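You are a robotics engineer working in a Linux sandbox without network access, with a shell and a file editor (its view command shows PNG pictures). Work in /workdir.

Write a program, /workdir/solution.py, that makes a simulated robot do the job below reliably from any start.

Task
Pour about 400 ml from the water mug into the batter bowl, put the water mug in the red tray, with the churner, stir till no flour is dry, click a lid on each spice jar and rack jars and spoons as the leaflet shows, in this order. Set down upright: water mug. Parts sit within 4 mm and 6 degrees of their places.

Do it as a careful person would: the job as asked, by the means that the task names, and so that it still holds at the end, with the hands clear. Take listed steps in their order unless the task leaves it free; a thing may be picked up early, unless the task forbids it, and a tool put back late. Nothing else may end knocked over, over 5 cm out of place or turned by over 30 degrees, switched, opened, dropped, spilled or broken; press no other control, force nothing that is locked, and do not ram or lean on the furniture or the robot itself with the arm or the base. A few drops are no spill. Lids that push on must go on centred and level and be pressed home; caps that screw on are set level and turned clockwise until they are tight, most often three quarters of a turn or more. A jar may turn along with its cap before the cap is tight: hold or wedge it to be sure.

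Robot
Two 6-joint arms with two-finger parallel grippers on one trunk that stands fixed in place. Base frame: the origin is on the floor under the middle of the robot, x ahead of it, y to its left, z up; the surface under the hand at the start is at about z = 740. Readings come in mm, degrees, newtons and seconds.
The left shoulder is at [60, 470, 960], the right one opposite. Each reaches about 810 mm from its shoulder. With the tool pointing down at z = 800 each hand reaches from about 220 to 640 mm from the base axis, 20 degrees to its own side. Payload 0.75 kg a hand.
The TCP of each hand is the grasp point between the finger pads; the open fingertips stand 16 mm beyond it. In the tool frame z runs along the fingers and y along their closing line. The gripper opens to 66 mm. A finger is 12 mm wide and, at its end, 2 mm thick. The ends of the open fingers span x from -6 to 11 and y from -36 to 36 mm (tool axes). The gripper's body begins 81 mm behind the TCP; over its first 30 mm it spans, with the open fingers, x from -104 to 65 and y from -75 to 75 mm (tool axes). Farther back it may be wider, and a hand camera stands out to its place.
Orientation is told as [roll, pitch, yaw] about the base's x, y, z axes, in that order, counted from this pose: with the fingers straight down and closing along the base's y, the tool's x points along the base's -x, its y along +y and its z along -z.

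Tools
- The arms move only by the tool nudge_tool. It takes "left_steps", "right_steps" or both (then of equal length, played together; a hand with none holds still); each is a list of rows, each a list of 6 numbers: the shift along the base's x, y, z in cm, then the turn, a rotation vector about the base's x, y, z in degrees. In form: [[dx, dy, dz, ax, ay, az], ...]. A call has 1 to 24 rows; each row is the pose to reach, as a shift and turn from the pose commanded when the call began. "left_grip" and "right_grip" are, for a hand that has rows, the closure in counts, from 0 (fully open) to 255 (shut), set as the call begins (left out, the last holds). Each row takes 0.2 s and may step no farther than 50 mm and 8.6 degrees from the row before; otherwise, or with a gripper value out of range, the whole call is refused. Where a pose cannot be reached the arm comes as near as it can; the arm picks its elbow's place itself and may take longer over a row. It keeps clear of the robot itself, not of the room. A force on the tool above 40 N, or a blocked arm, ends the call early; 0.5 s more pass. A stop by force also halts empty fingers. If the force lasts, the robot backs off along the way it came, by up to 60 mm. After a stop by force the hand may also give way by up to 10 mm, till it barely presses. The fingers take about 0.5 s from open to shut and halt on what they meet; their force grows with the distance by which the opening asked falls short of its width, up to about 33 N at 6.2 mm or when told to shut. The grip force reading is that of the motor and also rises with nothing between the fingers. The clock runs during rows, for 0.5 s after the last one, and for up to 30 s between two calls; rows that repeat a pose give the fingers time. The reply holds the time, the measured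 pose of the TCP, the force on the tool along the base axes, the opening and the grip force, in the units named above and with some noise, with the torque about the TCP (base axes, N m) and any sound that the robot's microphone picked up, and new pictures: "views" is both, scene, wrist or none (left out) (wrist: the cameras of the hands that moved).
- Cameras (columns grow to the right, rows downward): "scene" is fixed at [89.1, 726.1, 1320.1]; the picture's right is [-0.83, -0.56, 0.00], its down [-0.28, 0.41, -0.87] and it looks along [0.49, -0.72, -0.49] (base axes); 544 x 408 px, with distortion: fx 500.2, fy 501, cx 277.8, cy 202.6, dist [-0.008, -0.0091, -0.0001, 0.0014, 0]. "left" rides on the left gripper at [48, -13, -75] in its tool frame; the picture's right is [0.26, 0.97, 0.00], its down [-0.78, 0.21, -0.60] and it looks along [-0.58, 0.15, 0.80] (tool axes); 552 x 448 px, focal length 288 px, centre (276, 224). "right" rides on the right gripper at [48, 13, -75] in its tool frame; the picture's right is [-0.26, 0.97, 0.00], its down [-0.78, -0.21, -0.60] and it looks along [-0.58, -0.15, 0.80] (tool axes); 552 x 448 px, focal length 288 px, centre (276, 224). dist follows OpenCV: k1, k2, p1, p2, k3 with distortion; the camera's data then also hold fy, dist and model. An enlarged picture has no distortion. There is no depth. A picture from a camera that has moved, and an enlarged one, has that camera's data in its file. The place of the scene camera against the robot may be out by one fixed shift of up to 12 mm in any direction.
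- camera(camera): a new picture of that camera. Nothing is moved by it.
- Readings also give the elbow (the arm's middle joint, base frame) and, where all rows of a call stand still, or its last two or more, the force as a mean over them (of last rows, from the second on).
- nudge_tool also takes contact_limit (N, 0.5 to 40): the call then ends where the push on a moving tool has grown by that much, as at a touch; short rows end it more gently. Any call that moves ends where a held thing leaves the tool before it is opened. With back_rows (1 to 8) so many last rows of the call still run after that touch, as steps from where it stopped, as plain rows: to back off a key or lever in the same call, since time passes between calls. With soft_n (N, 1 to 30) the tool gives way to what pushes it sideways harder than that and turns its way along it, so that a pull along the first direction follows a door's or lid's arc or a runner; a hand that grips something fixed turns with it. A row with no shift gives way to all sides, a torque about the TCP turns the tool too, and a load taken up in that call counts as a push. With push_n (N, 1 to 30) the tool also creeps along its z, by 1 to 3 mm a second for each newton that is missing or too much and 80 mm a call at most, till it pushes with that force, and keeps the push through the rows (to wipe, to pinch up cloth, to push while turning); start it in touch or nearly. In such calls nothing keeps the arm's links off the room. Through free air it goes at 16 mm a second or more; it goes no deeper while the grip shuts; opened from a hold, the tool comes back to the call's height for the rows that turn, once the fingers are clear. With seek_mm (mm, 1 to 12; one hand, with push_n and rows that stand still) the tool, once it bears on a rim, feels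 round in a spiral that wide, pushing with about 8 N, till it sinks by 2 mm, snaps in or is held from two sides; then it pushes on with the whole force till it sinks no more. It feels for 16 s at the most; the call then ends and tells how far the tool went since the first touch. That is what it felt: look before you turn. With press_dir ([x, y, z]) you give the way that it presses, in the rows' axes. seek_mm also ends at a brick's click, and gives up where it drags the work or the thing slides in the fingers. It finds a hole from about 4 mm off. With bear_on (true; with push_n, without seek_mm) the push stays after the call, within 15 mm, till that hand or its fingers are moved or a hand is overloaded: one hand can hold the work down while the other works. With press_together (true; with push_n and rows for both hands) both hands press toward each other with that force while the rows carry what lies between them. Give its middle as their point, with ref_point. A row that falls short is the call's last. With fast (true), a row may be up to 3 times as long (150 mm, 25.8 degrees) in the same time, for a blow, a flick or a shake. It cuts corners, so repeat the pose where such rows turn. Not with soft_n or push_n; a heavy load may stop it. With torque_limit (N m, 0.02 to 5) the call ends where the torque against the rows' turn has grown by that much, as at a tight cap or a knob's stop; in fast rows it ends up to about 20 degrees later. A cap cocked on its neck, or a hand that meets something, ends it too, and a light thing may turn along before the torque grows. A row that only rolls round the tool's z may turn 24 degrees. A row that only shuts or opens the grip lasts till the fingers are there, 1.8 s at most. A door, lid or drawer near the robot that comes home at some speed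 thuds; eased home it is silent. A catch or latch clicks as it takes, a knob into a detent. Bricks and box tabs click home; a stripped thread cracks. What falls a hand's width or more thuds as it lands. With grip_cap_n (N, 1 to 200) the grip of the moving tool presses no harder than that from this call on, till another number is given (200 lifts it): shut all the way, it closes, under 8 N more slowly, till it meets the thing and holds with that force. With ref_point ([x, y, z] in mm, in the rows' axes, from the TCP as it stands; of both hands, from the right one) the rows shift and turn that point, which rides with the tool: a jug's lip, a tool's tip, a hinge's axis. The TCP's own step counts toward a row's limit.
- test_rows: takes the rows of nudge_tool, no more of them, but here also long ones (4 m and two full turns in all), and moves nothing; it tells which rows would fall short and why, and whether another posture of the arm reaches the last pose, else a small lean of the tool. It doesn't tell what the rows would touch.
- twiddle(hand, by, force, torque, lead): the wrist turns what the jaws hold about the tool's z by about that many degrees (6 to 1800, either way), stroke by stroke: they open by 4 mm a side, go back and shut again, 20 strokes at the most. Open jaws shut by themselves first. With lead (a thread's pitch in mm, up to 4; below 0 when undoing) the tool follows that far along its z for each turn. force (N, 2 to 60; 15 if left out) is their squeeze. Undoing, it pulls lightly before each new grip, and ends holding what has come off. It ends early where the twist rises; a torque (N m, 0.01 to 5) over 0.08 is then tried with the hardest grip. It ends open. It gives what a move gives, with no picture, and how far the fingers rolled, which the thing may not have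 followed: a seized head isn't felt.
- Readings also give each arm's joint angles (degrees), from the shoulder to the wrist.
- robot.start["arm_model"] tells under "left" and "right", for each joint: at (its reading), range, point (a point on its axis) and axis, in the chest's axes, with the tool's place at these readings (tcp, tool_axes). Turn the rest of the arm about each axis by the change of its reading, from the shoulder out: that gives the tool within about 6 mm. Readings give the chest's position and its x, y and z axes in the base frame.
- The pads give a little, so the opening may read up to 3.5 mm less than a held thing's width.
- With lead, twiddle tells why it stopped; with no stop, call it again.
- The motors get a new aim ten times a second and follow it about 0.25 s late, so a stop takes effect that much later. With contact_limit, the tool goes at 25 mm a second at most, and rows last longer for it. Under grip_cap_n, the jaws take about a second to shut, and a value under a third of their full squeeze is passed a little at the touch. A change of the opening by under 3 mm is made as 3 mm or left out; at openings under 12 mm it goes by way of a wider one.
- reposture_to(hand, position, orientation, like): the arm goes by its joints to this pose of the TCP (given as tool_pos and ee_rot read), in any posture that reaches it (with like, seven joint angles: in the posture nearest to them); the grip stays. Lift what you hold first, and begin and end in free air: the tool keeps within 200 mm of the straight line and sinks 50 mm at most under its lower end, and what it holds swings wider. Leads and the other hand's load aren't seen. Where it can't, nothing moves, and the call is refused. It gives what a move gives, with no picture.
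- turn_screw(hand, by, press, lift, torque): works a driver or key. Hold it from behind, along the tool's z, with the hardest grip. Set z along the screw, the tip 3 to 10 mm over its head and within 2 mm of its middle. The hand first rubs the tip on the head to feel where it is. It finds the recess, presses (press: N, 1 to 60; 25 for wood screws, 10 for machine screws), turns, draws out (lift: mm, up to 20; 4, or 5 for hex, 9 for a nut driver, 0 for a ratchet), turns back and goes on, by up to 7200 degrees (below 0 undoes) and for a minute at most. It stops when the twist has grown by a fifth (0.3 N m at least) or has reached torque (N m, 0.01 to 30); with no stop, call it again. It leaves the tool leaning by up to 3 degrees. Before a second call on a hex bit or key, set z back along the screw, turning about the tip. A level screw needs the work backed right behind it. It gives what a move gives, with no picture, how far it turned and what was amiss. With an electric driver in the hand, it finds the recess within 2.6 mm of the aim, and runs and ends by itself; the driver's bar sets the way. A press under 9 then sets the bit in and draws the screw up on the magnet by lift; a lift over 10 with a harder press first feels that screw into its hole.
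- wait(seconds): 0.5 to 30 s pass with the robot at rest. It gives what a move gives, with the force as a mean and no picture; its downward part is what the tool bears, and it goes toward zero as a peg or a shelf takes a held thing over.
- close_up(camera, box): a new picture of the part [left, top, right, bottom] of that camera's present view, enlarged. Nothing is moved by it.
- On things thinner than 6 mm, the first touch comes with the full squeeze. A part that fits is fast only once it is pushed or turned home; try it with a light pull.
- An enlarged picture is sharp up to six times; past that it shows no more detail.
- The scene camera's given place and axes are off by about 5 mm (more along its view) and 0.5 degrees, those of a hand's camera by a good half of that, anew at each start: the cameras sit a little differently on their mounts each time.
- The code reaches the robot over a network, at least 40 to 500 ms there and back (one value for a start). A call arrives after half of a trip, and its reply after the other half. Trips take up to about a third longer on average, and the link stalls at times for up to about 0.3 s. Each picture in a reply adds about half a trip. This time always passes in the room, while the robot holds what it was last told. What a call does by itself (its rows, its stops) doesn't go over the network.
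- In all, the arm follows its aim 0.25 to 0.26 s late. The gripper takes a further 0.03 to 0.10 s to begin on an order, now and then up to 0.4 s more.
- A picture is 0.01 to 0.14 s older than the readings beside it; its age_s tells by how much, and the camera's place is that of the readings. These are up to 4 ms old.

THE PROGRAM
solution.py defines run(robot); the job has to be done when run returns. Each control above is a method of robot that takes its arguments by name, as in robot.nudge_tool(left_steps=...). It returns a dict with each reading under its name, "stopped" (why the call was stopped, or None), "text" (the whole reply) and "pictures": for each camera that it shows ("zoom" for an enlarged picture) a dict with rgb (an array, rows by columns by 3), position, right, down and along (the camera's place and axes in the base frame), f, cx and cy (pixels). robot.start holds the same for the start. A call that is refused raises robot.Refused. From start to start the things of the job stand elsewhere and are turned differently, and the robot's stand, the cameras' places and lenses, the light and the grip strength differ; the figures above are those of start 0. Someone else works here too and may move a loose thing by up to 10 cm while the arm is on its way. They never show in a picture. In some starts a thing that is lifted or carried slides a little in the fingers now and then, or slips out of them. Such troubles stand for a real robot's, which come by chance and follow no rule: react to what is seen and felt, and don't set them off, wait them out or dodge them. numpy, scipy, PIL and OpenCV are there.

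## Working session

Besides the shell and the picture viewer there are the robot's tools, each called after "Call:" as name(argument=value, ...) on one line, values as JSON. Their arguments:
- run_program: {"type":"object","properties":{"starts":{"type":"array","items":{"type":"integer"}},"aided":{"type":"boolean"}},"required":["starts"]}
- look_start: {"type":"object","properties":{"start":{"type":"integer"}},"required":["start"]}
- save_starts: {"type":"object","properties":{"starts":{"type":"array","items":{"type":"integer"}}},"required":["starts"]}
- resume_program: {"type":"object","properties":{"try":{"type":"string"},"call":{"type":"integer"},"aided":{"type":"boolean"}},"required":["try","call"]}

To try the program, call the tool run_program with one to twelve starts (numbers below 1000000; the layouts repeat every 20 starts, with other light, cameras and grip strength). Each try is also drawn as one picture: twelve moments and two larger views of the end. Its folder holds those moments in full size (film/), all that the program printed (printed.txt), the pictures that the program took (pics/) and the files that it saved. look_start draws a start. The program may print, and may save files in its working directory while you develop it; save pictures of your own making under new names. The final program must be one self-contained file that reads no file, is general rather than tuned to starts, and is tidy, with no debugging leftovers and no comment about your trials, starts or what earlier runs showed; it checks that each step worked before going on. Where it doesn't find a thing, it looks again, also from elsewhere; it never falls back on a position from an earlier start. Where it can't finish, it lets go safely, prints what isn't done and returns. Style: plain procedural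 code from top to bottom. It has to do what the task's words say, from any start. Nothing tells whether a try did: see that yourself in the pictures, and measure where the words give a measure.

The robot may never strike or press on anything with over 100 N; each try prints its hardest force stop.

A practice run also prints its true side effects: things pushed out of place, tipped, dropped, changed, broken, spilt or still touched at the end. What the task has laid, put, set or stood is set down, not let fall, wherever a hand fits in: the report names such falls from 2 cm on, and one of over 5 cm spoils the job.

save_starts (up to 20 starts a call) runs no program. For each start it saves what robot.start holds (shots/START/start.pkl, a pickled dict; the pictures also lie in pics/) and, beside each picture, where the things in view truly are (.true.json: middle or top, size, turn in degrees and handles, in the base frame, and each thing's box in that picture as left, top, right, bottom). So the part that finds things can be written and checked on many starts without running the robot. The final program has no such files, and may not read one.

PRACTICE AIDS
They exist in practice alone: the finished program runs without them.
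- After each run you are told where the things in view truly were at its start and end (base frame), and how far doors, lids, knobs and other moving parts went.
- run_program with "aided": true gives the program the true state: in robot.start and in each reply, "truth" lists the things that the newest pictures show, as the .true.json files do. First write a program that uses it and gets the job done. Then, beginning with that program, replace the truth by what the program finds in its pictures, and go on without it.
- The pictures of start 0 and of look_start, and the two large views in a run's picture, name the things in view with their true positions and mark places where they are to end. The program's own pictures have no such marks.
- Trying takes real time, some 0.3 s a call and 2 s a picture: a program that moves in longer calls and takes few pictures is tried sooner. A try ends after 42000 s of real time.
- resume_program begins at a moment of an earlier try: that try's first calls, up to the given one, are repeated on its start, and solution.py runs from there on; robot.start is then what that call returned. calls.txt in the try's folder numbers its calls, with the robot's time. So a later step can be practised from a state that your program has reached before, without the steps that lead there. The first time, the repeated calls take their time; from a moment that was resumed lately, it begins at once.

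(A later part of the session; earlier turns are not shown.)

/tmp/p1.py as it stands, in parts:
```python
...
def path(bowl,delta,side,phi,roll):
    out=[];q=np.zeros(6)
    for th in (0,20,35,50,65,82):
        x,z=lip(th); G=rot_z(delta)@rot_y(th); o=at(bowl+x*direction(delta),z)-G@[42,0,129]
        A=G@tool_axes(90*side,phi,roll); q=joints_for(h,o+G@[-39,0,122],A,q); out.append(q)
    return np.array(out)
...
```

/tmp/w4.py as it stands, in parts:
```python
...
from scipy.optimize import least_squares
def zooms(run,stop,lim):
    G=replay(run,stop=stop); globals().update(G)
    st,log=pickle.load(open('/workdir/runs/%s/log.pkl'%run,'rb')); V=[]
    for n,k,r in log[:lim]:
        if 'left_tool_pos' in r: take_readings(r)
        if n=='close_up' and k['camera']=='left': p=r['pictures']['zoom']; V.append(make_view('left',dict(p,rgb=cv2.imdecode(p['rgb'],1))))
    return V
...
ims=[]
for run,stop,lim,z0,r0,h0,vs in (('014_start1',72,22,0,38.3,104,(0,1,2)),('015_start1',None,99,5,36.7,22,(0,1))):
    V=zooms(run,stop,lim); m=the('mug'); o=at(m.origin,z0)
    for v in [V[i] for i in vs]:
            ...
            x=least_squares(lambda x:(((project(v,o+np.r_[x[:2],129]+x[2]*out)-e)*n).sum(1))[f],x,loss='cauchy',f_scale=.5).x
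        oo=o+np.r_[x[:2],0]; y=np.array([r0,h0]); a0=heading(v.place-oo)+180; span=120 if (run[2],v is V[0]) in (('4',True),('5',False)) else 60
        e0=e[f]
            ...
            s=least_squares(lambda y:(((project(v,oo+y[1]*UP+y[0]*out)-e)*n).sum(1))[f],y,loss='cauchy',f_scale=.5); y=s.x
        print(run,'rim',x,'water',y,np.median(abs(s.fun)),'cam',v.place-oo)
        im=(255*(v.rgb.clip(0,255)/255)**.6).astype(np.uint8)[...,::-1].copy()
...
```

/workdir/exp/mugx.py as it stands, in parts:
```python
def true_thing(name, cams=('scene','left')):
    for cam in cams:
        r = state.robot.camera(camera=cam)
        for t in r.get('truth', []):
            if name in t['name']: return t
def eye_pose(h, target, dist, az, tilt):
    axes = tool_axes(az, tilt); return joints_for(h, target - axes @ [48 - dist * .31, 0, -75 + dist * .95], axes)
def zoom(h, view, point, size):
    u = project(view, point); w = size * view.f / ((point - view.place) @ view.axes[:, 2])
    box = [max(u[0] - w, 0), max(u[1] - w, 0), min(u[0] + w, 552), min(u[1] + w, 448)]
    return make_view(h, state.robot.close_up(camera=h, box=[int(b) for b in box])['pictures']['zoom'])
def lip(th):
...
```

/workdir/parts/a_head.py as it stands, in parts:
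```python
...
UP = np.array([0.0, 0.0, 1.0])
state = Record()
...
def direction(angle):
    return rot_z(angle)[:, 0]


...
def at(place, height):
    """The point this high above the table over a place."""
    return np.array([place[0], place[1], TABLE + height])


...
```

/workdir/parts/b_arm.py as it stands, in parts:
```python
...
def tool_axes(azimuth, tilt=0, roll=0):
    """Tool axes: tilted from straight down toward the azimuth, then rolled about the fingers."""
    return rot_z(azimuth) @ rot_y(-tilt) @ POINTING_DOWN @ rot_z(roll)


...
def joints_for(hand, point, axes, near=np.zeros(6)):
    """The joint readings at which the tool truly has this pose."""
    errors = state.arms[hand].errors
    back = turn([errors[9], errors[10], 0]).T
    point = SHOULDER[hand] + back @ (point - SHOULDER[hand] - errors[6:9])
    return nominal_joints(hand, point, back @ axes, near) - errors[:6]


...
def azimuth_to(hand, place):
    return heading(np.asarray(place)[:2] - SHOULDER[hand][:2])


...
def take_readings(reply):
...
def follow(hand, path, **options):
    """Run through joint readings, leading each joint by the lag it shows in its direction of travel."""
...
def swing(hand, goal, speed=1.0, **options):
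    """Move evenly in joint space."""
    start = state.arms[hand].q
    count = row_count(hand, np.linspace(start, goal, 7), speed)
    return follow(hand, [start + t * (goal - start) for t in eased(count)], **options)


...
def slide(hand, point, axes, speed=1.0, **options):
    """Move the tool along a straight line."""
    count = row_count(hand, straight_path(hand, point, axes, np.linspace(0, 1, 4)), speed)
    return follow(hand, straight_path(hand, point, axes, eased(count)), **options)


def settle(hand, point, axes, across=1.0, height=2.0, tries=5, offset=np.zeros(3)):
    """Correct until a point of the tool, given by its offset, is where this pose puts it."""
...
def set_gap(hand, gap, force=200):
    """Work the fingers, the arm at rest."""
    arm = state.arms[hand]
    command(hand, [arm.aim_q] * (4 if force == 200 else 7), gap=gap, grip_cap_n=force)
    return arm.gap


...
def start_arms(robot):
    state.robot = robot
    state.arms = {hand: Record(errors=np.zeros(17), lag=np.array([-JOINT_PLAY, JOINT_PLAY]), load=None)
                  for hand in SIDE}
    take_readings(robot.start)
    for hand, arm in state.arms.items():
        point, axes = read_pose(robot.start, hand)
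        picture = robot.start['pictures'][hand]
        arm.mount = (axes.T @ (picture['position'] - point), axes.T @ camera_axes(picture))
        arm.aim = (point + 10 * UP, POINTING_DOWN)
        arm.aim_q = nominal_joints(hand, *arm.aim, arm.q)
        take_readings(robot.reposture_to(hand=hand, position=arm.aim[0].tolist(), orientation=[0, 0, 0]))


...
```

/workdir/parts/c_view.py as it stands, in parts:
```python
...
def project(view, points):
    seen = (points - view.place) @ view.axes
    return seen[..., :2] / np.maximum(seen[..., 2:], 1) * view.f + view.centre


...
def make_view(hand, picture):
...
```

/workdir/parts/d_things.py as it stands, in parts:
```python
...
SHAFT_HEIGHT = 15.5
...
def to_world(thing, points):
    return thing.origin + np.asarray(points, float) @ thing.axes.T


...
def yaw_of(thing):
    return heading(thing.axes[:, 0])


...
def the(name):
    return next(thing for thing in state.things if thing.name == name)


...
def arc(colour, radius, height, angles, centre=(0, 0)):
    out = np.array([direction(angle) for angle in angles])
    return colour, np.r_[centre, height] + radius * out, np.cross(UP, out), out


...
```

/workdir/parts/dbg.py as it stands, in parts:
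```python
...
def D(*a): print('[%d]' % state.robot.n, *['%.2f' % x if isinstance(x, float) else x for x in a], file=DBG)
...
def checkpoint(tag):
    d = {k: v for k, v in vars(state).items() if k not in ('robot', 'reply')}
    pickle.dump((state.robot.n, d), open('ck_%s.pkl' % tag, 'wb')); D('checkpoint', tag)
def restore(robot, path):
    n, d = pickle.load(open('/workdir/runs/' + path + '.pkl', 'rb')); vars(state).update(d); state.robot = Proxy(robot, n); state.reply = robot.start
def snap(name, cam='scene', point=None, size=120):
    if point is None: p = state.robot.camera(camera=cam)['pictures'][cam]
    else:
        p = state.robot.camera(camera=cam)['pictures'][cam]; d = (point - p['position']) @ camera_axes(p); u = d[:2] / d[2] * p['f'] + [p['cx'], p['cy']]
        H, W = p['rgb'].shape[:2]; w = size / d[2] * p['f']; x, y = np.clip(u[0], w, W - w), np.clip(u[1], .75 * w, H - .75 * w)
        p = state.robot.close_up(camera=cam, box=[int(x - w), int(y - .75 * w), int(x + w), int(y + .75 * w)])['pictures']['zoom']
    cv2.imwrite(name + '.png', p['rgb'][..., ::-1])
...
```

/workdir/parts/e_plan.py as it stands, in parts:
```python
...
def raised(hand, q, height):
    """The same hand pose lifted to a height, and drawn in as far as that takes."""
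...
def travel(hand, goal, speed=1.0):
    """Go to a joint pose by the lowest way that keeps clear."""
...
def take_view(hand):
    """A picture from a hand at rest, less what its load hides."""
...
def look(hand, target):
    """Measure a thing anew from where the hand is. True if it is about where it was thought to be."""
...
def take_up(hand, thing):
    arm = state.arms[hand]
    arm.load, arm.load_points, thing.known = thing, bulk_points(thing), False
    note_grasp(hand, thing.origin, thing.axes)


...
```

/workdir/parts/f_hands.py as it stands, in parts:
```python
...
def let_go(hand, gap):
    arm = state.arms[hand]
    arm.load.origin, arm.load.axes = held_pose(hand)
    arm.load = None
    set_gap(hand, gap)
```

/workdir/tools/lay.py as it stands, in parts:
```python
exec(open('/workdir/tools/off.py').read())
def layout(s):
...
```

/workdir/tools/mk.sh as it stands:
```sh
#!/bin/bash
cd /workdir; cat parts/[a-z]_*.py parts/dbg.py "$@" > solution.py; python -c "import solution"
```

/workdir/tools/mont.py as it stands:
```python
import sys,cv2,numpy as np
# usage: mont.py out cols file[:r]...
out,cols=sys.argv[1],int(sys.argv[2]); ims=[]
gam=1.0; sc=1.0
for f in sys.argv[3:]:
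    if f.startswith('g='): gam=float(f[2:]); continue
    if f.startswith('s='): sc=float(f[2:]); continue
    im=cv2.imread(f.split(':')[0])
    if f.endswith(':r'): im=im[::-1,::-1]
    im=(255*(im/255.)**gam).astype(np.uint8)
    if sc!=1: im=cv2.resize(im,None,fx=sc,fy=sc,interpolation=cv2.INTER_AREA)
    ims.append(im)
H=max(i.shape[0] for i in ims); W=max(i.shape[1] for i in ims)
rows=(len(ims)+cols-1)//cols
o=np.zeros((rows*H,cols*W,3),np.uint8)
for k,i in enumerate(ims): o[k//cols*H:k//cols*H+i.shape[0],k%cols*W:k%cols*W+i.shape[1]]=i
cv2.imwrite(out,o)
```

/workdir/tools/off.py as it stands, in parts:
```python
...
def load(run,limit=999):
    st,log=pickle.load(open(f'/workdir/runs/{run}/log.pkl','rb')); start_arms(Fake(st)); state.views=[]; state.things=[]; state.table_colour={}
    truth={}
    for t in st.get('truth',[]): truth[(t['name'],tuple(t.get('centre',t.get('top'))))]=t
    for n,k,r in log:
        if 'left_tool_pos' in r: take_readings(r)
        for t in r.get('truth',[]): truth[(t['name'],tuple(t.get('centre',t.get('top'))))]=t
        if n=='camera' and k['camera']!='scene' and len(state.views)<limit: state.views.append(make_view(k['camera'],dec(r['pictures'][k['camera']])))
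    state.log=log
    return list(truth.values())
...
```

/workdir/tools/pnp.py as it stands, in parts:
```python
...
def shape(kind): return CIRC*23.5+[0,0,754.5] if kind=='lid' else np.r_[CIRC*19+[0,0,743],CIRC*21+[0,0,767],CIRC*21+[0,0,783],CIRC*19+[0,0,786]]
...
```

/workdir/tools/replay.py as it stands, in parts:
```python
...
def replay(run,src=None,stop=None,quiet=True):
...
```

View /workdir/view/a.png

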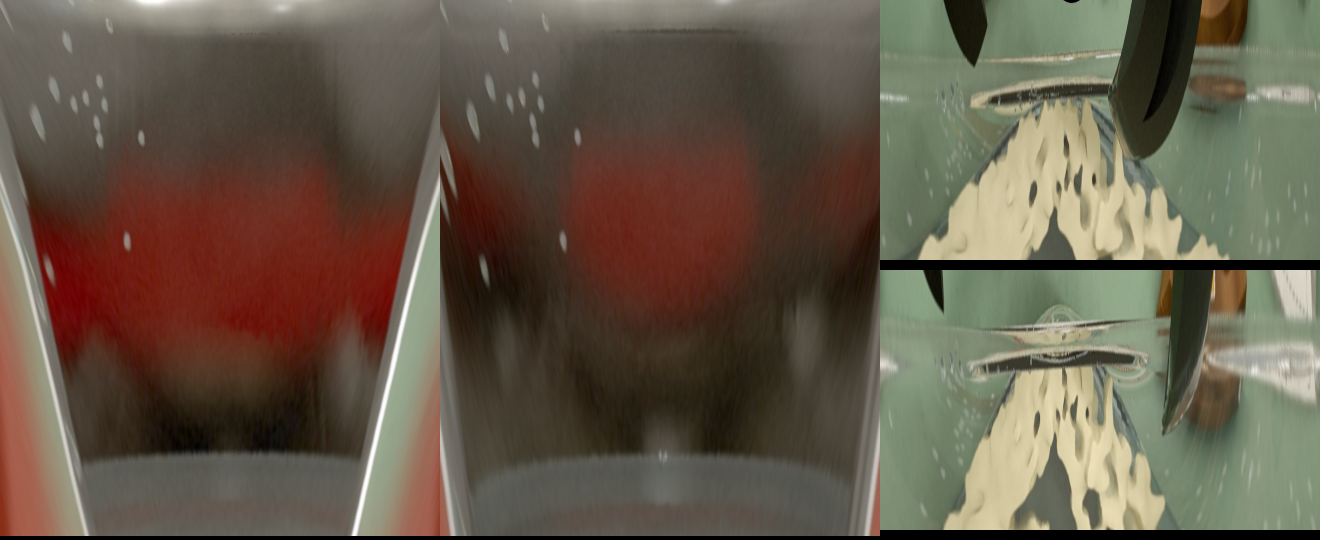

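```bash
cd /workdir && sed -i 's/for run,stop,lim,z0/for RUN,stop,lim,z0/; s/V=zooms(run,stop,lim); m/V=zooms(RUN,stop,lim); m/; s/(run\[2\],v is/(RUN[2],v is/; s/print(run,/print(RUN,/; s/^def zooms(run,/def zooms(rn,/; s/G=replay(run,/G=replay(rn,/; s/log.pkl.%run/log.pkl'"'"'%rn/' /tmp/w4.py && python /tmp/w4.py
```

```text
014_start1 rim [-1.15 -0.81 43.12] water [ 38.72 103.8 ] 0.2709752063059006 cam [-58.06   5.31 301.47]
014_start1 rim [-0.44 -0.73 43.38] water [ 39.27 102.84] 0.2335393868642932 cam [-109.08  100.38  242.34]
014_start1 rim [ 0.01 -1.16 43.31] water [ 39.27 103.01] 0.3919391490360568 cam [-140.21  -42.58  241.27]
015_start1 rim [-0.77  0.11 42.81] water [37.37 20.47] 0.3723874219424842 cam [-91.34  18.67 262.71]
015_start1 rim [-0.21  0.05 42.86] water [37.33 20.45] 0.4913545466200301 cam [-67.53  11.73 266.71]
```

View /workdir/view/a.png

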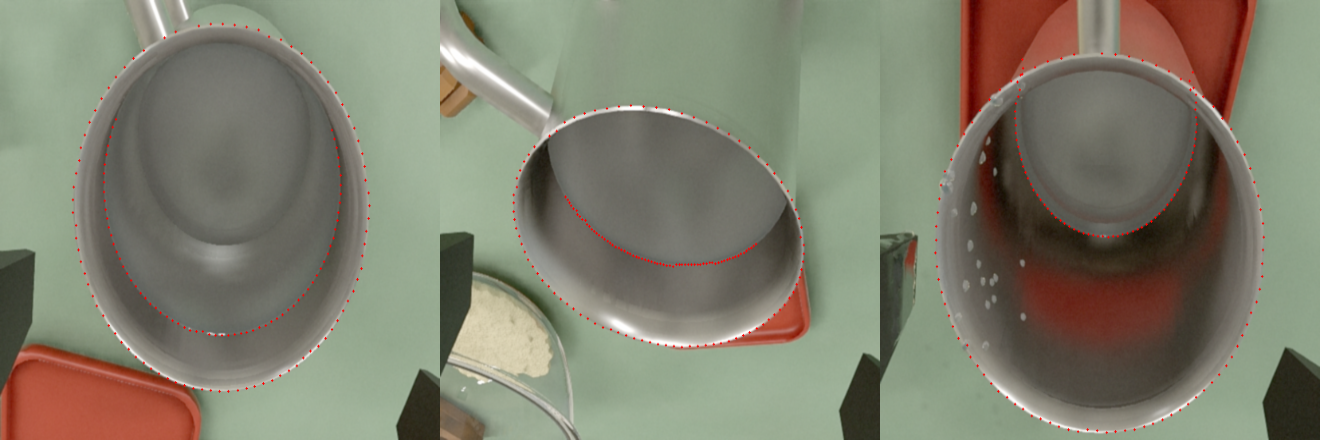

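```bash
cd /workdir
cat > exp/e13.py <<'E'
@guarded
def run(robot):
    restore(robot, '015_start1/ck_poured'); h = 'left'; arm = state.arms[h]; b = the('bowl'); c = the('churner')
    axes = tool_axes(yaw_of(c) + 180); set_gap(h, 40)
    travel(h, joints_for(h, to_world(c, (-30, 0, 130)), axes)); D('look', look(h, c), c.origin, yaw_of(c)); zoom(h, take_view(h), to_world(c, (-70, 0, 15)), 70)
    axes = tool_axes(yaw_of(c) + 180); p = to_world(c, (-66, 0, 19.5))
    slide(h, p + 30 * UP, axes); slide(h, p, axes); settle(h, p, axes)
    D('gap', set_gap(h, 0)); take_up(h, c); slide(h, p + 40 * UP, axes); t = true_thing('churner'); D(t); take_view(h)
    checkpoint('churner')
    az = azimuth_to(h, b.origin); A = tool_axes(az, 90)
    def head(pt): return joints_for(h, pt - A @ to_world(arm.grasp, (114, 0, SHAFT_HEIGHT)), A, arm.q)
    swing(h, raised(h, arm.q, 270)); swing(h, head(at(b.origin, 110)), .7); D(true_thing('churner')); snap('s0', 'scene', b.origin + 100 * UP, 200)
    follow(h, [head(at(b.origin, z)) for z in np.linspace(105, 14, 12)]); D(true_thing('churner'), arm.force)
    state.arms['right'].gap = set_gap('right', 66); r = 'right'
    swing(r, eye_pose(r, b.origin + 45 * UP, 330, 70, 18)); zoom(r, take_view(r), b.origin + 45 * UP, 100)
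    follow(h, [head(at(b.origin + rr * direction(0), 14)) for rr in (10, 20, 30)])
    for k in range(8):
        for _ in range(3): follow(h, [head(at(b.origin + 30 * direction(a), 14)) for a in np.linspace(0, 720, 23)[1:]])
        t = true_thing('churner'); D(k, t and (t['tilt'], t['foot_top_z'], t['centre']), arm.gap); zoom(r, take_view(r), b.origin + 45 * UP, 100)
    snap('s1', 'scene', b.origin + 100 * UP, 200)
    checkpoint('stirred')
E
tools/mk.sh exp/mugx.py exp/e13.py
```

```text
(no output)
```

Call:
resume_program(try="015_start1", call=141, aided=true)

```text
start 1: the program ran to its end; ended at 411 s after 81 calls; force stops 0; side effects: none; picture: runs/016_start1/film.png
truly, at the start (base frame, mm): water mug middle [451.0, 331.0, 805.0], turned -158.0 degrees; batter bowl middle [584.0, 63.0, 780.0], turned -92.0 degrees; mug tray top [622.0, 251.0, 745.0], turned -107.0 degrees; churner middle [450.0, 113.0, 756.0], turned 2.0 degrees; teak spice rack middle [629.0, -243.0, 754.0], turned -91.0 degrees; turmeric jar middle [485.0, -251.0, 769.0], turned 86.0 degrees; chilli jar middle [295.0, 39.0, 769.0], turned 12.0 degrees; mustard jar middle [509.0, -318.0, 769.0], turned 88.0 degrees; salt jar middle [402.0, -280.0, 769.0], turned 46.0 degrees; cumin jar middle [661.0, -519.0, 769.0], turned 92.0 degrees; coriander jar middle [280.0, -264.0, 769.0], turned -162.0 degrees; tasting spoon middle [423.0, -582.0, 758.0], turned 151.0 degrees; tasting spoon middle [570.0, -505.0, 758.0], turned -96.0 degrees; steel jar lid middle [317.0, -43.0, 747.0], turned 149.0 degrees; steel jar lid middle [463.0, -86.0, 747.0], turned 103.0 degrees; steel jar lid middle [490.0, -165.0, 747.0], turned 172.0 degrees
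truly, at the end (base frame, mm): water mug middle [608.0, 256.0, 810.0], turned 174.0 degrees; batter bowl middle [594.0, 64.0, 780.0], turned -93.0 degrees; mug tray top [624.0, 250.0, 745.0], turned -107.0 degrees; churner middle [618.0, 65.0, 861.0], turned -46.0 degrees; teak spice rack middle [629.0, -243.0, 754.0], turned -91.0 degrees; turmeric jar middle [485.0, -251.0, 769.0], turned 86.0 degrees; chilli jar middle [295.0, 39.0, 769.0], turned 12.0 degrees; mustard jar middle [509.0, -318.0, 769.0], turned 88.0 degrees; cumin jar middle [661.0, -519.0, 769.0], turned 92.0 degrees; coriander jar middle [280.0, -264.0, 769.0], turned -162.0 degrees; tasting spoon middle [423.0, -582.0, 758.0], turned 151.0 degrees; steel jar lid middle [317.0, -43.0, 747.0], turned 149.0 degrees; steel jar lid middle [463.0, -86.0, 747.0], turned 103.0 degrees; steel jar lid middle [490.0, -165.0, 747.0], turned 172.0 degrees; steel jar lid middle [392.0, -165.0, 747.0], turned -117.0 degrees; red tray middle [624.0, 250.0, 746.0], turned -107.0 degrees
```

```bash
cd /workdir/runs/016_start1 && cat dbg.txt | cut -c1-260; python ../../tools/mont.py ../../view/a.png 4 g=0.8 s=0.6 s0.png s1.png $(ls pics/*zoom.png | sed -n '1p;3,11p')
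```

```text
[145] look True [449.12 101.54 740.  ] 92.85
[155] gap 14.20
[157] {'name': 'churner', 'centre': [449.0, 116.0, 790.0], 'size': [31.0, 31.0, 228.0], 'yaw': 159.0, 'tilt': 90, 'foot_top_z': [773.0, 807.0]}
[158] checkpoint churner
[162] {'name': 'churner', 'centre': [587.0, 69.0, 957.0], 'size': [31.0, 31.0, 228.0], 'yaw': -40.0, 'tilt': 2, 'foot_top_z': [843.0, 1072.0]}
[166] {'name': 'churner', 'centre': [584.0, 66.0, 859.0], 'size': [31.0, 31.0, 228.0], 'yaw': -41.0, 'tilt': 2, 'foot_top_z': [744.0, 973.0]} [-3.9  3.4  3.8]
[176] 0 (0, [748.0, 976.0], [617.0, 70.0, 862.0]) 14.50
[182] 1 (2, [745.0, 975.0], [613.0, 67.0, 860.0]) 14.50
[188] 2 (1, [745.0, 974.0], [617.0, 66.0, 859.0]) 14.50
[194] 3 (2, [747.0, 976.0], [616.0, 68.0, 862.0]) 14.50
[200] 4 (1, [747.0, 975.0], [616.0, 65.0, 861.0]) 14.50
[206] 5 (0, [748.0, 976.0], [617.0, 65.0, 862.0]) 14.50
[212] 6 (0, [749.0, 977.0], [617.0, 67.0, 863.0]) 14.50
[218] 7 (1, [747.0, 975.0], [618.0, 65.0, 861.0]) 14.50
[222] checkpoint stirred
```

View /workdir/view/a.png

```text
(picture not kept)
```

```bash
cd /workdir
cat > /tmp/w5.py <<'E'
import sys; sys.path.insert(0,'/workdir/tools'); from replay import *
G=replay('016_start1'); globals().update(G)
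st,log=pickle.load(open('/workdir/runs/016_start1/log.pkl','rb')); V=[]; S=[]
for n,k,r in log:
    if 'left_tool_pos' in r: take_readings(r)
    if n=='close_up':
        p=r['pictures']['zoom']; p=dict(p,rgb=cv2.imdecode(p['rgb'],1))
        if k['camera']!='scene': V.append(make_view(k['camera'],p))
b=the('bowl'); ims=[]
def im_of(v): return (255*(v.rgb.clip(0,255)/255)**.8).astype(np.uint8)[...,::-1].copy()
for v,o in ((V[1],[583,61,740]),(V[-1],[593,62,740])):
    im=cv2.resize(im_of(v),None,fx=1.2,fy=1.2)
    for r,h,col in ((92,80,(0,0,255)),(70,42,(255,0,0))):
        for u in project(v,np.array(o)+arc(None,r,h,np.arange(0,360,6))[1]): cv2.circle(im,tuple((u*1.2).astype(int)),1,col,-1)
    ims.append(im[:520,:660])
top=np.hstack([np.pad(i,((0,520-i.shape[0]),(0,660-i.shape[1]),(0,0))) for i in ims])
a=im_of(V[0]); s=cv2.imread('/workdir/runs/016_start1/s0.png'); s=cv2.resize((255*(s[170:360,120:400]/255.)**.7).astype(np.uint8),None,fx=2.4,fy=2.4,interpolation=cv2.INTER_CUBIC)
o=np.zeros((520+460,1320,3),np.uint8); o[:520]=top; o[520:520+min(460,a.shape[0]),:a.shape[1]]=a[:460]; o[520:520+s.shape[0],640:640+s.shape[1]]=s
cv2.imwrite('/workdir/view/a.png',o)
v=V[-1]
for name,u in (('flour',(130,215)),('flour2',(380,200)),('batter',(290,200)),('shaft',(235,350)),('tablethrough',(130,330))): print(name,np.median(v.colour[u[1]-4:u[1]+4,u[0]-4:u[0]+4].reshape(-1,3),0))
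E
python /tmp/w5.py
```

```text
flour [ 0.26 -0.05  0.45]
flour2 [ 0.26 -0.03  0.51]
batter [ 0.33 -0.25  0.53]
shaft [ 0.33 -0.51 -0.05]
tablethrough [ 0.01 -0.02 -0.22]
```

View /workdir/view/a.png

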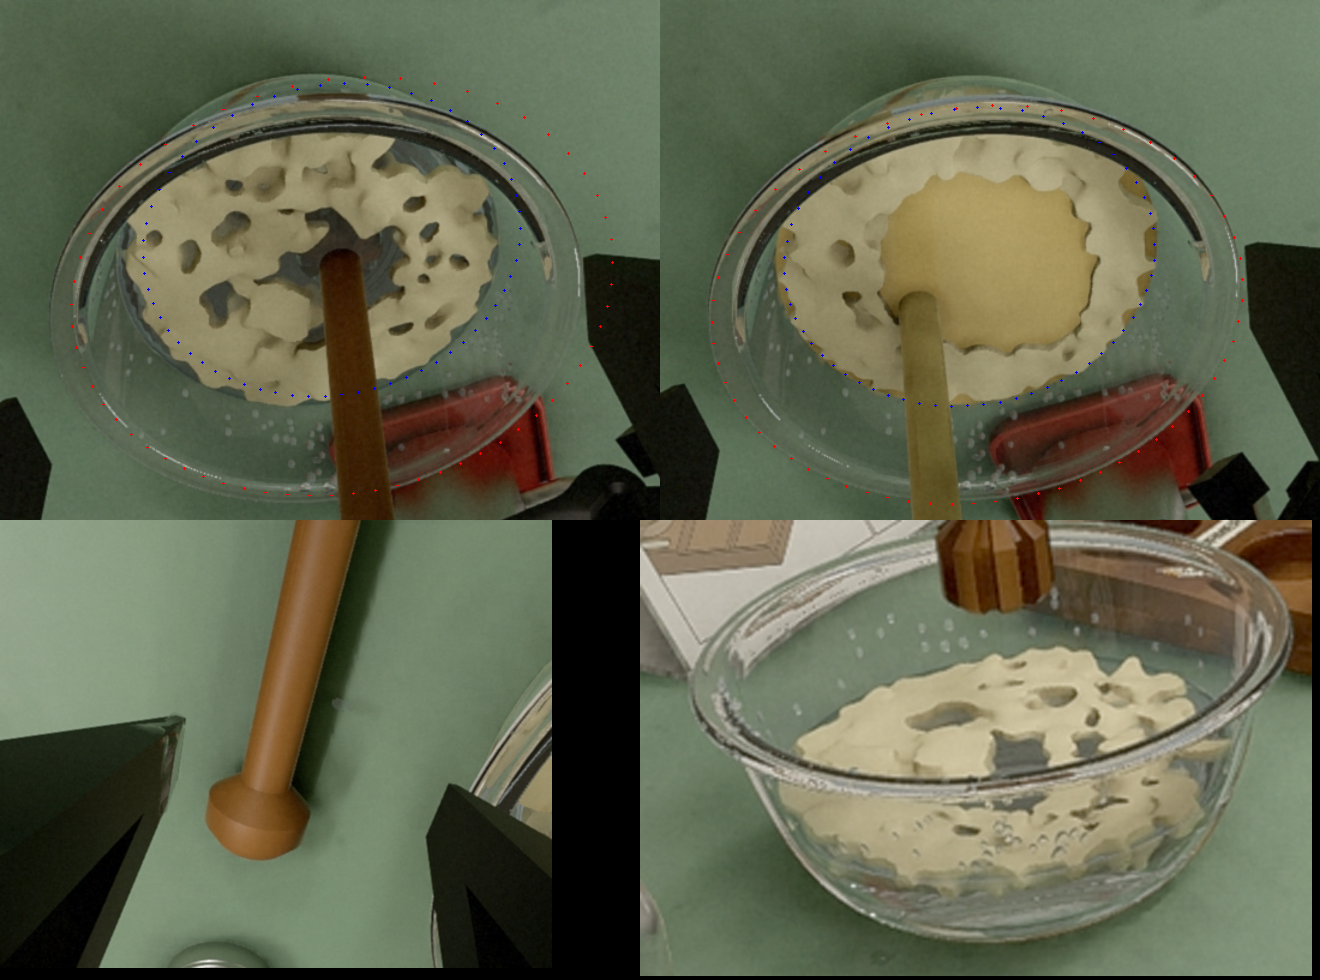

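```bash
cd /workdir && cat > exp/e14.py <<'E'
@guarded
def run(robot):
    restore(robot, '016_start1/ck_stirred'); h = 'left'; arm = state.arms[h]; b = the('bowl'); c = the('churner'); r = 'right'
    az = azimuth_to(h, b.origin); A = tool_axes(az, 90); b.origin = at((592, 58), 0)
    def head(pt): return joints_for(h, pt - A @ to_world(arm.grasp, (122, 0, SHAFT_HEIGHT)), A, arm.q)
    for rr, z in ((40, 28), (45, 28), (49, 30), (52, 32), (55, 34), (58, 34)):
        follow(h, [head(at(b.origin + rr * direction(0), z))] * 2)
        follow(h, [head(at(b.origin + rr * direction(a), z)) for a in np.linspace(0, 720, 47)[1:]])
        t = true_thing('churner'); tb = true_thing('bowl'); D(rr, t and (t['tilt'], t['foot_top_z'], t['centre']), tb and tb['centre'], arm.gap); zoom(r, take_view(r), b.origin + 45 * UP, 100)
    follow(h, [head(at(b.origin, 40))] * 2); follow(h, [head(at(b.origin, z)) for z in (60, 80, 100)]); state.robot.wait(seconds=2)
    zoom(r, take_view(r), b.origin + 45 * UP, 100); snap('s1', 'scene', b.origin + 80 * UP, 150)
    swing(h, raised(h, arm.q, 300)); axes = tool_axes(92.85 + 180); p = at((452, 36), 19.5)
    swing(h, joints_for(h, p + 150 * UP, axes), .7); slide(h, p + 20 * UP, axes); slide(h, p, axes); D(true_thing('churner')); let_go(h, 40); slide(h, p + 120 * UP, axes)
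    snap('s2', 'scene', at((520, 100), 30), 200); D(true_thing('churner'))
    checkpoint('laid')
E
tools/mk.sh exp/mugx.py exp/e14.py
```

```text
(no output)
```

Call:
resume_program(try="016_start1", call=222, aided=true)

```text
start 1: the program ran to its end; ended at 490 s after 43 calls; force stops 0; side effects: none; picture: runs/017_start1/film.png
truly, at the start (base frame, mm): water mug middle [451.0, 331.0, 805.0], turned -158.0 degrees; batter bowl middle [584.0, 63.0, 780.0], turned -92.0 degrees; mug tray top [622.0, 251.0, 745.0], turned -107.0 degrees; churner middle [450.0, 113.0, 756.0], turned 2.0 degrees; teak spice rack middle [629.0, -243.0, 754.0], turned -91.0 degrees; turmeric jar middle [485.0, -251.0, 769.0], turned 86.0 degrees; chilli jar middle [295.0, 39.0, 769.0], turned 12.0 degrees; mustard jar middle [509.0, -318.0, 769.0], turned 88.0 degrees; salt jar middle [402.0, -280.0, 769.0], turned 46.0 degrees; cumin jar middle [661.0, -519.0, 769.0], turned 92.0 degrees; coriander jar middle [280.0, -264.0, 769.0], turned -162.0 degrees; tasting spoon middle [423.0, -582.0, 758.0], turned 151.0 degrees; tasting spoon middle [570.0, -505.0, 758.0], turned -96.0 degrees; steel jar lid middle [317.0, -43.0, 747.0], turned 149.0 degrees; steel jar lid middle [463.0, -86.0, 747.0], turned 103.0 degrees; steel jar lid middle [490.0, -165.0, 747.0], turned 172.0 degrees
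truly, at the end (base frame, mm): water mug middle [608.0, 256.0, 810.0], turned 174.0 degrees; batter bowl middle [594.0, 64.0, 780.0], turned -92.0 degrees; mug tray top [624.0, 250.0, 745.0], turned -107.0 degrees; churner middle [651.0, 65.0, 887.0], turned -46.0 degrees; teak spice rack middle [629.0, -243.0, 754.0], turned -91.0 degrees; turmeric jar middle [485.0, -251.0, 769.0], turned 86.0 degrees; chilli jar middle [295.0, 39.0, 769.0], turned 12.0 degrees; salt jar middle [402.0, -280.0, 769.0], turned 46.0 degrees; coriander jar middle [280.0, -264.0, 769.0], turned -162.0 degrees; tasting spoon middle [423.0, -582.0, 758.0], turned 151.0 degrees; steel jar lid middle [317.0, -43.0, 747.0], turned 149.0 degrees; steel jar lid middle [463.0, -86.0, 747.0], turned 103.0 degrees; steel jar lid middle [490.0, -165.0, 747.0], turned 172.0 degrees; steel jar lid middle [445.0, -468.0, 747.0], turned 68.0 degrees; steel jar lid middle [392.0, -165.0, 747.0], turned -117.0 degrees; red tray middle [624.0, 250.0, 746.0], turned -107.0 degrees
```

```bash
cd /workdir/runs/017_start1 && cat dbg.txt | cut -c1-260; python ../../tools/mont.py ../../view/a.png 4 g=0.8 s=0.6 $(ls pics/*zoom.png | tail -9 | sed '8d')
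```

```text
[227] 40 (0, [768.0, 996.0], [638.0, 64.0, 882.0]) [594.0, 63.0, 780.0] 14.20
[234] 45 (0, [769.0, 997.0], [641.0, 62.0, 883.0]) [594.0, 63.0, 780.0] 14.20
[241] 49 (1, [766.0, 994.0], [645.0, 61.0, 880.0]) [594.0, 63.0, 780.0] 14.20
[248] 52 (1, [769.0, 997.0], [647.0, 65.0, 883.0]) [594.0, 64.0, 780.0] 14.20
[255] 55 (2, [769.0, 998.0], [649.0, 64.0, 883.0]) [594.0, 64.0, 780.0] 14.20
[262] 58 (3, [771.0, 1001.0], [651.0, 65.0, 886.0]) [594.0, 64.0, 780.0] 14.20
[264] Traceback (most recent call last):
  File "solution.py", line 1094, in run
    try: f(robot)
         ~^^^^^^^
  File "solution.py", line 1137, in run
    follow(h, [head(at(b.origin, 40))] * 2); follow(h, [head(at(b.origin, z)) for z in (60, 80, 100)]); state.robot.wait(seconds=2)
    ~~~~~~^^^^^^^^^^^^^^^^^^^^^^^^^^^^^^^^^
  File "solution.py", line 205, in follow
    reply = command(hand, aims + [aim], **options)
  File "solution.py", line 186, in command
    reply = take_readings(state.robot.nudge_tool(**options))
                          ~~~~~~~~~~~~~~~~~~~~~~^^^^^^^^^^^
  File "solution.py", line 1069, in g
    r = f(**k); s.n += 1
    return self._answer()
           ~~~~~~~~~~~~^^
Refused: row 1 steps farther than a row can; nothing moved
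```

View /workdir/view/a.png

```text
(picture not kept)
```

```bash
cd /workdir
for r in 009_start1 009_start13 010_start1 011_start1 012_start1 013_start1 014_start1 015_start1 016_start1 017_start1; do echo $r; ls -l --time-style=+%d_%H:%M:%S runs/$r | awk 'NR>1{print $6,$7}' | sort | sed -n '1,2p;$p' | tr '\n' ' '; echo; done; ls -l --time-style=+%d_%H:%M:%S exp/e1[0-4].py | awk '{print $6,$7}'; for r in 015 016 017; do ls -l --time-style=+%d_%H:%M:%S runs/${r}_start1/pics/*.png runs/${r}_start1/*.p* | awk '{print $6,$7}' | sed 's/runs.*start1.//' | sort | tr '\n' ' ' | cut -c1-2200; echo; echo; done; uptime
```

```text
009_start1
01_00:00:00 calls.txt 01_00:00:00 film.png 30_01:25:41 cal.pkl 
009_start13
01_00:00:00 calls.txt 01_00:00:00 film.png 30_01:29:22 cal.pkl 
010_start1
01_00:00:00 calls.txt 01_00:00:00 film.png 30_01:04:34 film 
011_start1
01_00:00:00 calls.txt 01_00:00:00 film.png 30_01:08:38 film 
012_start1
01_00:00:00 calls.txt 01_00:00:00 film.png 30_01:12:08 film 
013_start1
01_00:00:00 calls.txt 01_00:00:00 film.png 30_01:23:19 film 
014_start1
01_00:00:00 calls.txt 01_00:00:00 film.png 30_02:38:44 film 
015_start1
01_00:00:00 calls.txt 01_00:00:00 film.png 30_03:53:31 film 
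016_start1
01_00:00:00 calls.txt 01_00:00:00 film.png 30_09:23:17 film 
017_start1
01_00:00:00 calls.txt 01_00:00:00 film.png 30_17:32:07 film 
30_01:20:08 exp/e10.py
30_01:31:11 exp/e11.py
30_03:08:09 exp/e12.py
30_04:07:19 exp/e13.py
30_09:53:16 exp/e14.py
01_00:00:00 film.png 01_00:00:00 pics/108_left.png 01_00:00:00 pics/116_scene.png 01_00:00:00 pics/117_zoom.png 01_00:00:00 pics/120_scene.png 01_00:00:00 pics/121_zoom.png 01_00:00:00 pics/123_scene.png 01_00:00:00 pics/124_zoom.png 01_00:00:00 pics/126_scene.png 01_00:00:00 pics/127_zoom.png 01_00:00:00 pics/128_scene.png 01_00:00:00 pics/129_left.png 01_00:00:00 pics/134_scene.png 01_00:00:00 pics/136_scene.png 01_00:00:00 pics/138_scene.png 01_00:00:00 pics/140_scene.png 01_00:00:00 pics/142_scene.png 01_00:00:00 pics/144_scene.png 01_00:00:00 pics/152_left.png 01_00:00:00 pics/153_left.png 01_00:00:00 pics/154_zoom.png 01_00:00:00 pics/158_left.png 01_00:00:00 pics/159_left.png 01_00:00:00 pics/160_zoom.png 01_00:00:00 pics/165_left.png 01_00:00:00 pics/166_zoom.png 01_00:00:00 pics/169_left.png 01_00:00:00 pics/170_zoom.png 30_03:08:26 solution.py 30_03:21:57 p60.png 30_03:36:58 p76_0.png 30_03:42:44 p76_1.png 30_03:48:33 p76_2.png 30_03:53:16 ck_poured.pkl 30_03:53:16 log.pkl 


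01_00:00:00 film.png 01_00:00:00 pics/174_zoom.png 01_00:00:00 pics/178_left.png 01_00:00:00 pics/179_left.png 01_00:00:00 pics/180_zoom.png 01_00:00:00 pics/191_scene.png 01_00:00:00 pics/192_left.png 01_00:00:00 pics/196_scene.png 01_00:00:00 pics/197_scene.png 01_00:00:00 pics/198_zoom.png 01_00:00:00 pics/200_scene.png 01_00:00:00 pics/204_right.png 01_00:00:00 pics/205_zoom.png 01_00:00:00 pics/211_scene.png 01_00:00:00 pics/212_right.png 01_00:00:00 pics/213_zoom.png 01_00:00:00 pics/218_scene.png 01_00:00:00 pics/219_right.png 01_00:00:00 pics/220_zoom.png 01_00:00:00 pics/225_scene.png 01_00:00:00 pics/226_right.png 01_00:00:00 pics/227_zoom.png 01_00:00:00 pics/231_scene.png 01_00:00:00 pics/232_right.png 01_00:00:00 pics/233_zoom.png 01_00:00:00 pics/237_scene.png 01_00:00:00 pics/238_right.png 01_00:00:00 pics/239_zoom.png 01_00:00:00 pics/243_scene.png 01_00:00:00 pics/244_right.png 01_00:00:00 pics/245_zoom.png 01_00:00:00 pics/249_scene.png 01_00:00:00 pics/250_right.png 01_00:00:00 pics/251_zoom.png 01_00:00:00 pics/255_scene.png 01_00:00:00 pics/256_right.png 01_00:00:00 pics/257_zoom.png 01_00:00:00 pics/258_scene.png 01_00:00:00 pics/259_zoom.png 30_04:07:41 solution.py 30_04:55:35 ck_churner.pkl 30_04:55:50 s0.png 30_09:22:35 ck_stirred.pkl 30_09:22:35 log.pkl 30_09:22:35 s1.png 


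01_00:00:00 film.png 01_00:00:00 pics/261_zoom.png 01_00:00:00 pics/265_scene.png 01_00:00:00 pics/266_scene.png 01_00:00:00 pics/267_right.png 01_00:00:00 pics/268_zoom.png 01_00:00:00 pics/272_scene.png 01_00:00:00 pics/273_scene.png 01_00:00:00 pics/274_right.png 01_00:00:00 pics/275_zoom.png 01_00:00:00 pics/279_scene.png 01_00:00:00 pics/280_scene.png 01_00:00:00 pics/281_right.png 01_00:00:00 pics/282_zoom.png 01_00:00:00 pics/286_scene.png 01_00:00:00 pics/287_scene.png 01_00:00:00 pics/288_right.png 01_00:00:00 pics/289_zoom.png 01_00:00:00 pics/293_scene.png 01_00:00:00 pics/294_scene.png 01_00:00:00 pics/295_right.png 01_00:00:00 pics/296_zoom.png 01_00:00:00 pics/300_scene.png 01_00:00:00 pics/301_scene.png 01_00:00:00 pics/302_right.png 01_00:00:00 pics/303_zoom.png 30_09:53:35 solution.py 30_17:30:47 log.pkl 


 17:46:53 up 17:41,  0 users,  load average: 0.11, 0.03, 0.01
```

```bash
cd /workdir
for r in runs/005* runs/009* runs/010*; do echo $r $(ls -l --time-style=+%H:%M:%S $r/solution.py $r/log.pkl | awk '{print $6}') $(ls -ld --time-style=+%H:%M:%S $r/film | awk '{print $6}'); done; sed -n '86,108p' runs/015_start1/calls.txt | tr '\n' ';'; echo; sed -n '160,178p' runs/016_start1/calls.txt | tr '\n' ';'; echo; sed -n '222,236p' runs/017_start1/calls.txt | tr '\n' ';'
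```

```text
runs/005_start0 00:22:32 00:20:34 00:22:39
runs/005_start12 00:22:24 00:20:34 00:22:31
runs/005_start6 00:22:16 00:20:34 00:22:22
runs/009_start1 00:47:22 00:46:20 00:47:27
runs/009_start13 00:47:33 00:46:20 00:47:38
runs/009_start2 00:47:32 00:46:30 00:47:36
runs/009_start3 00:47:36 00:46:30 00:47:40
runs/009_start4 00:47:25 00:46:19 00:47:30
runs/009_start5 00:47:29 00:46:19 00:47:34
runs/009_start8 00:47:30 00:46:20 00:47:35
runs/009_start9 00:47:20 00:46:19 00:47:25
runs/010_start0 01:04:34 01:02:56 01:04:39
runs/010_start1 01:04:29 01:02:56 01:04:34
86 163.7 s nudge_tool;87 165.8 s nudge_tool;88 168.8 s nudge_tool;89 174.2 s nudge_tool;90 174.2 s camera;91 174.3 s close_up;92 178.3 s nudge_tool;93 180.4 s wait;94 180.5 s camera;95 180.6 s close_up;96 182.7 s wait;97 182.7 s camera;98 182.8 s close_up;99 184.9 s wait;100 185.0 s camera;101 185.1 s close_up;102 185.2 s camera;103 186.0 s nudge_tool;104 191.4 s nudge_tool;105 194.4 s nudge_tool;106 197.0 s nudge_tool;107 197.0 s camera;108 198.4 s nudge_tool;
160 260.9 s nudge_tool;161 264.3 s nudge_tool;162 264.4 s camera;163 264.5 s camera;164 264.6 s close_up;165 267.8 s nudge_tool;166 267.9 s camera;167 269.3 s nudge_tool;168 274.7 s nudge_tool;169 275.6 s nudge_tool;170 276.4 s nudge_tool;171 276.5 s close_up;172 277.9 s nudge_tool;173 283.1 s nudge_tool;174 288.3 s nudge_tool;175 293.5 s nudge_tool;176 293.5 s camera;177 294.3 s nudge_tool;178 294.5 s close_up;
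222 411.2 s close_up;223 412.4 s nudge_tool;224 417.7 s nudge_tool;225 423.1 s nudge_tool;226 423.2 s camera;227 423.3 s camera;228 424.1 s nudge_tool;229 424.2 s close_up;230 425.4 s nudge_tool;231 430.8 s nudge_tool;232 436.2 s nudge_tool;233 436.2 s camera;234 436.3 s camera;235 437.1 s nudge_tool;236 437.3 s close_up;
```

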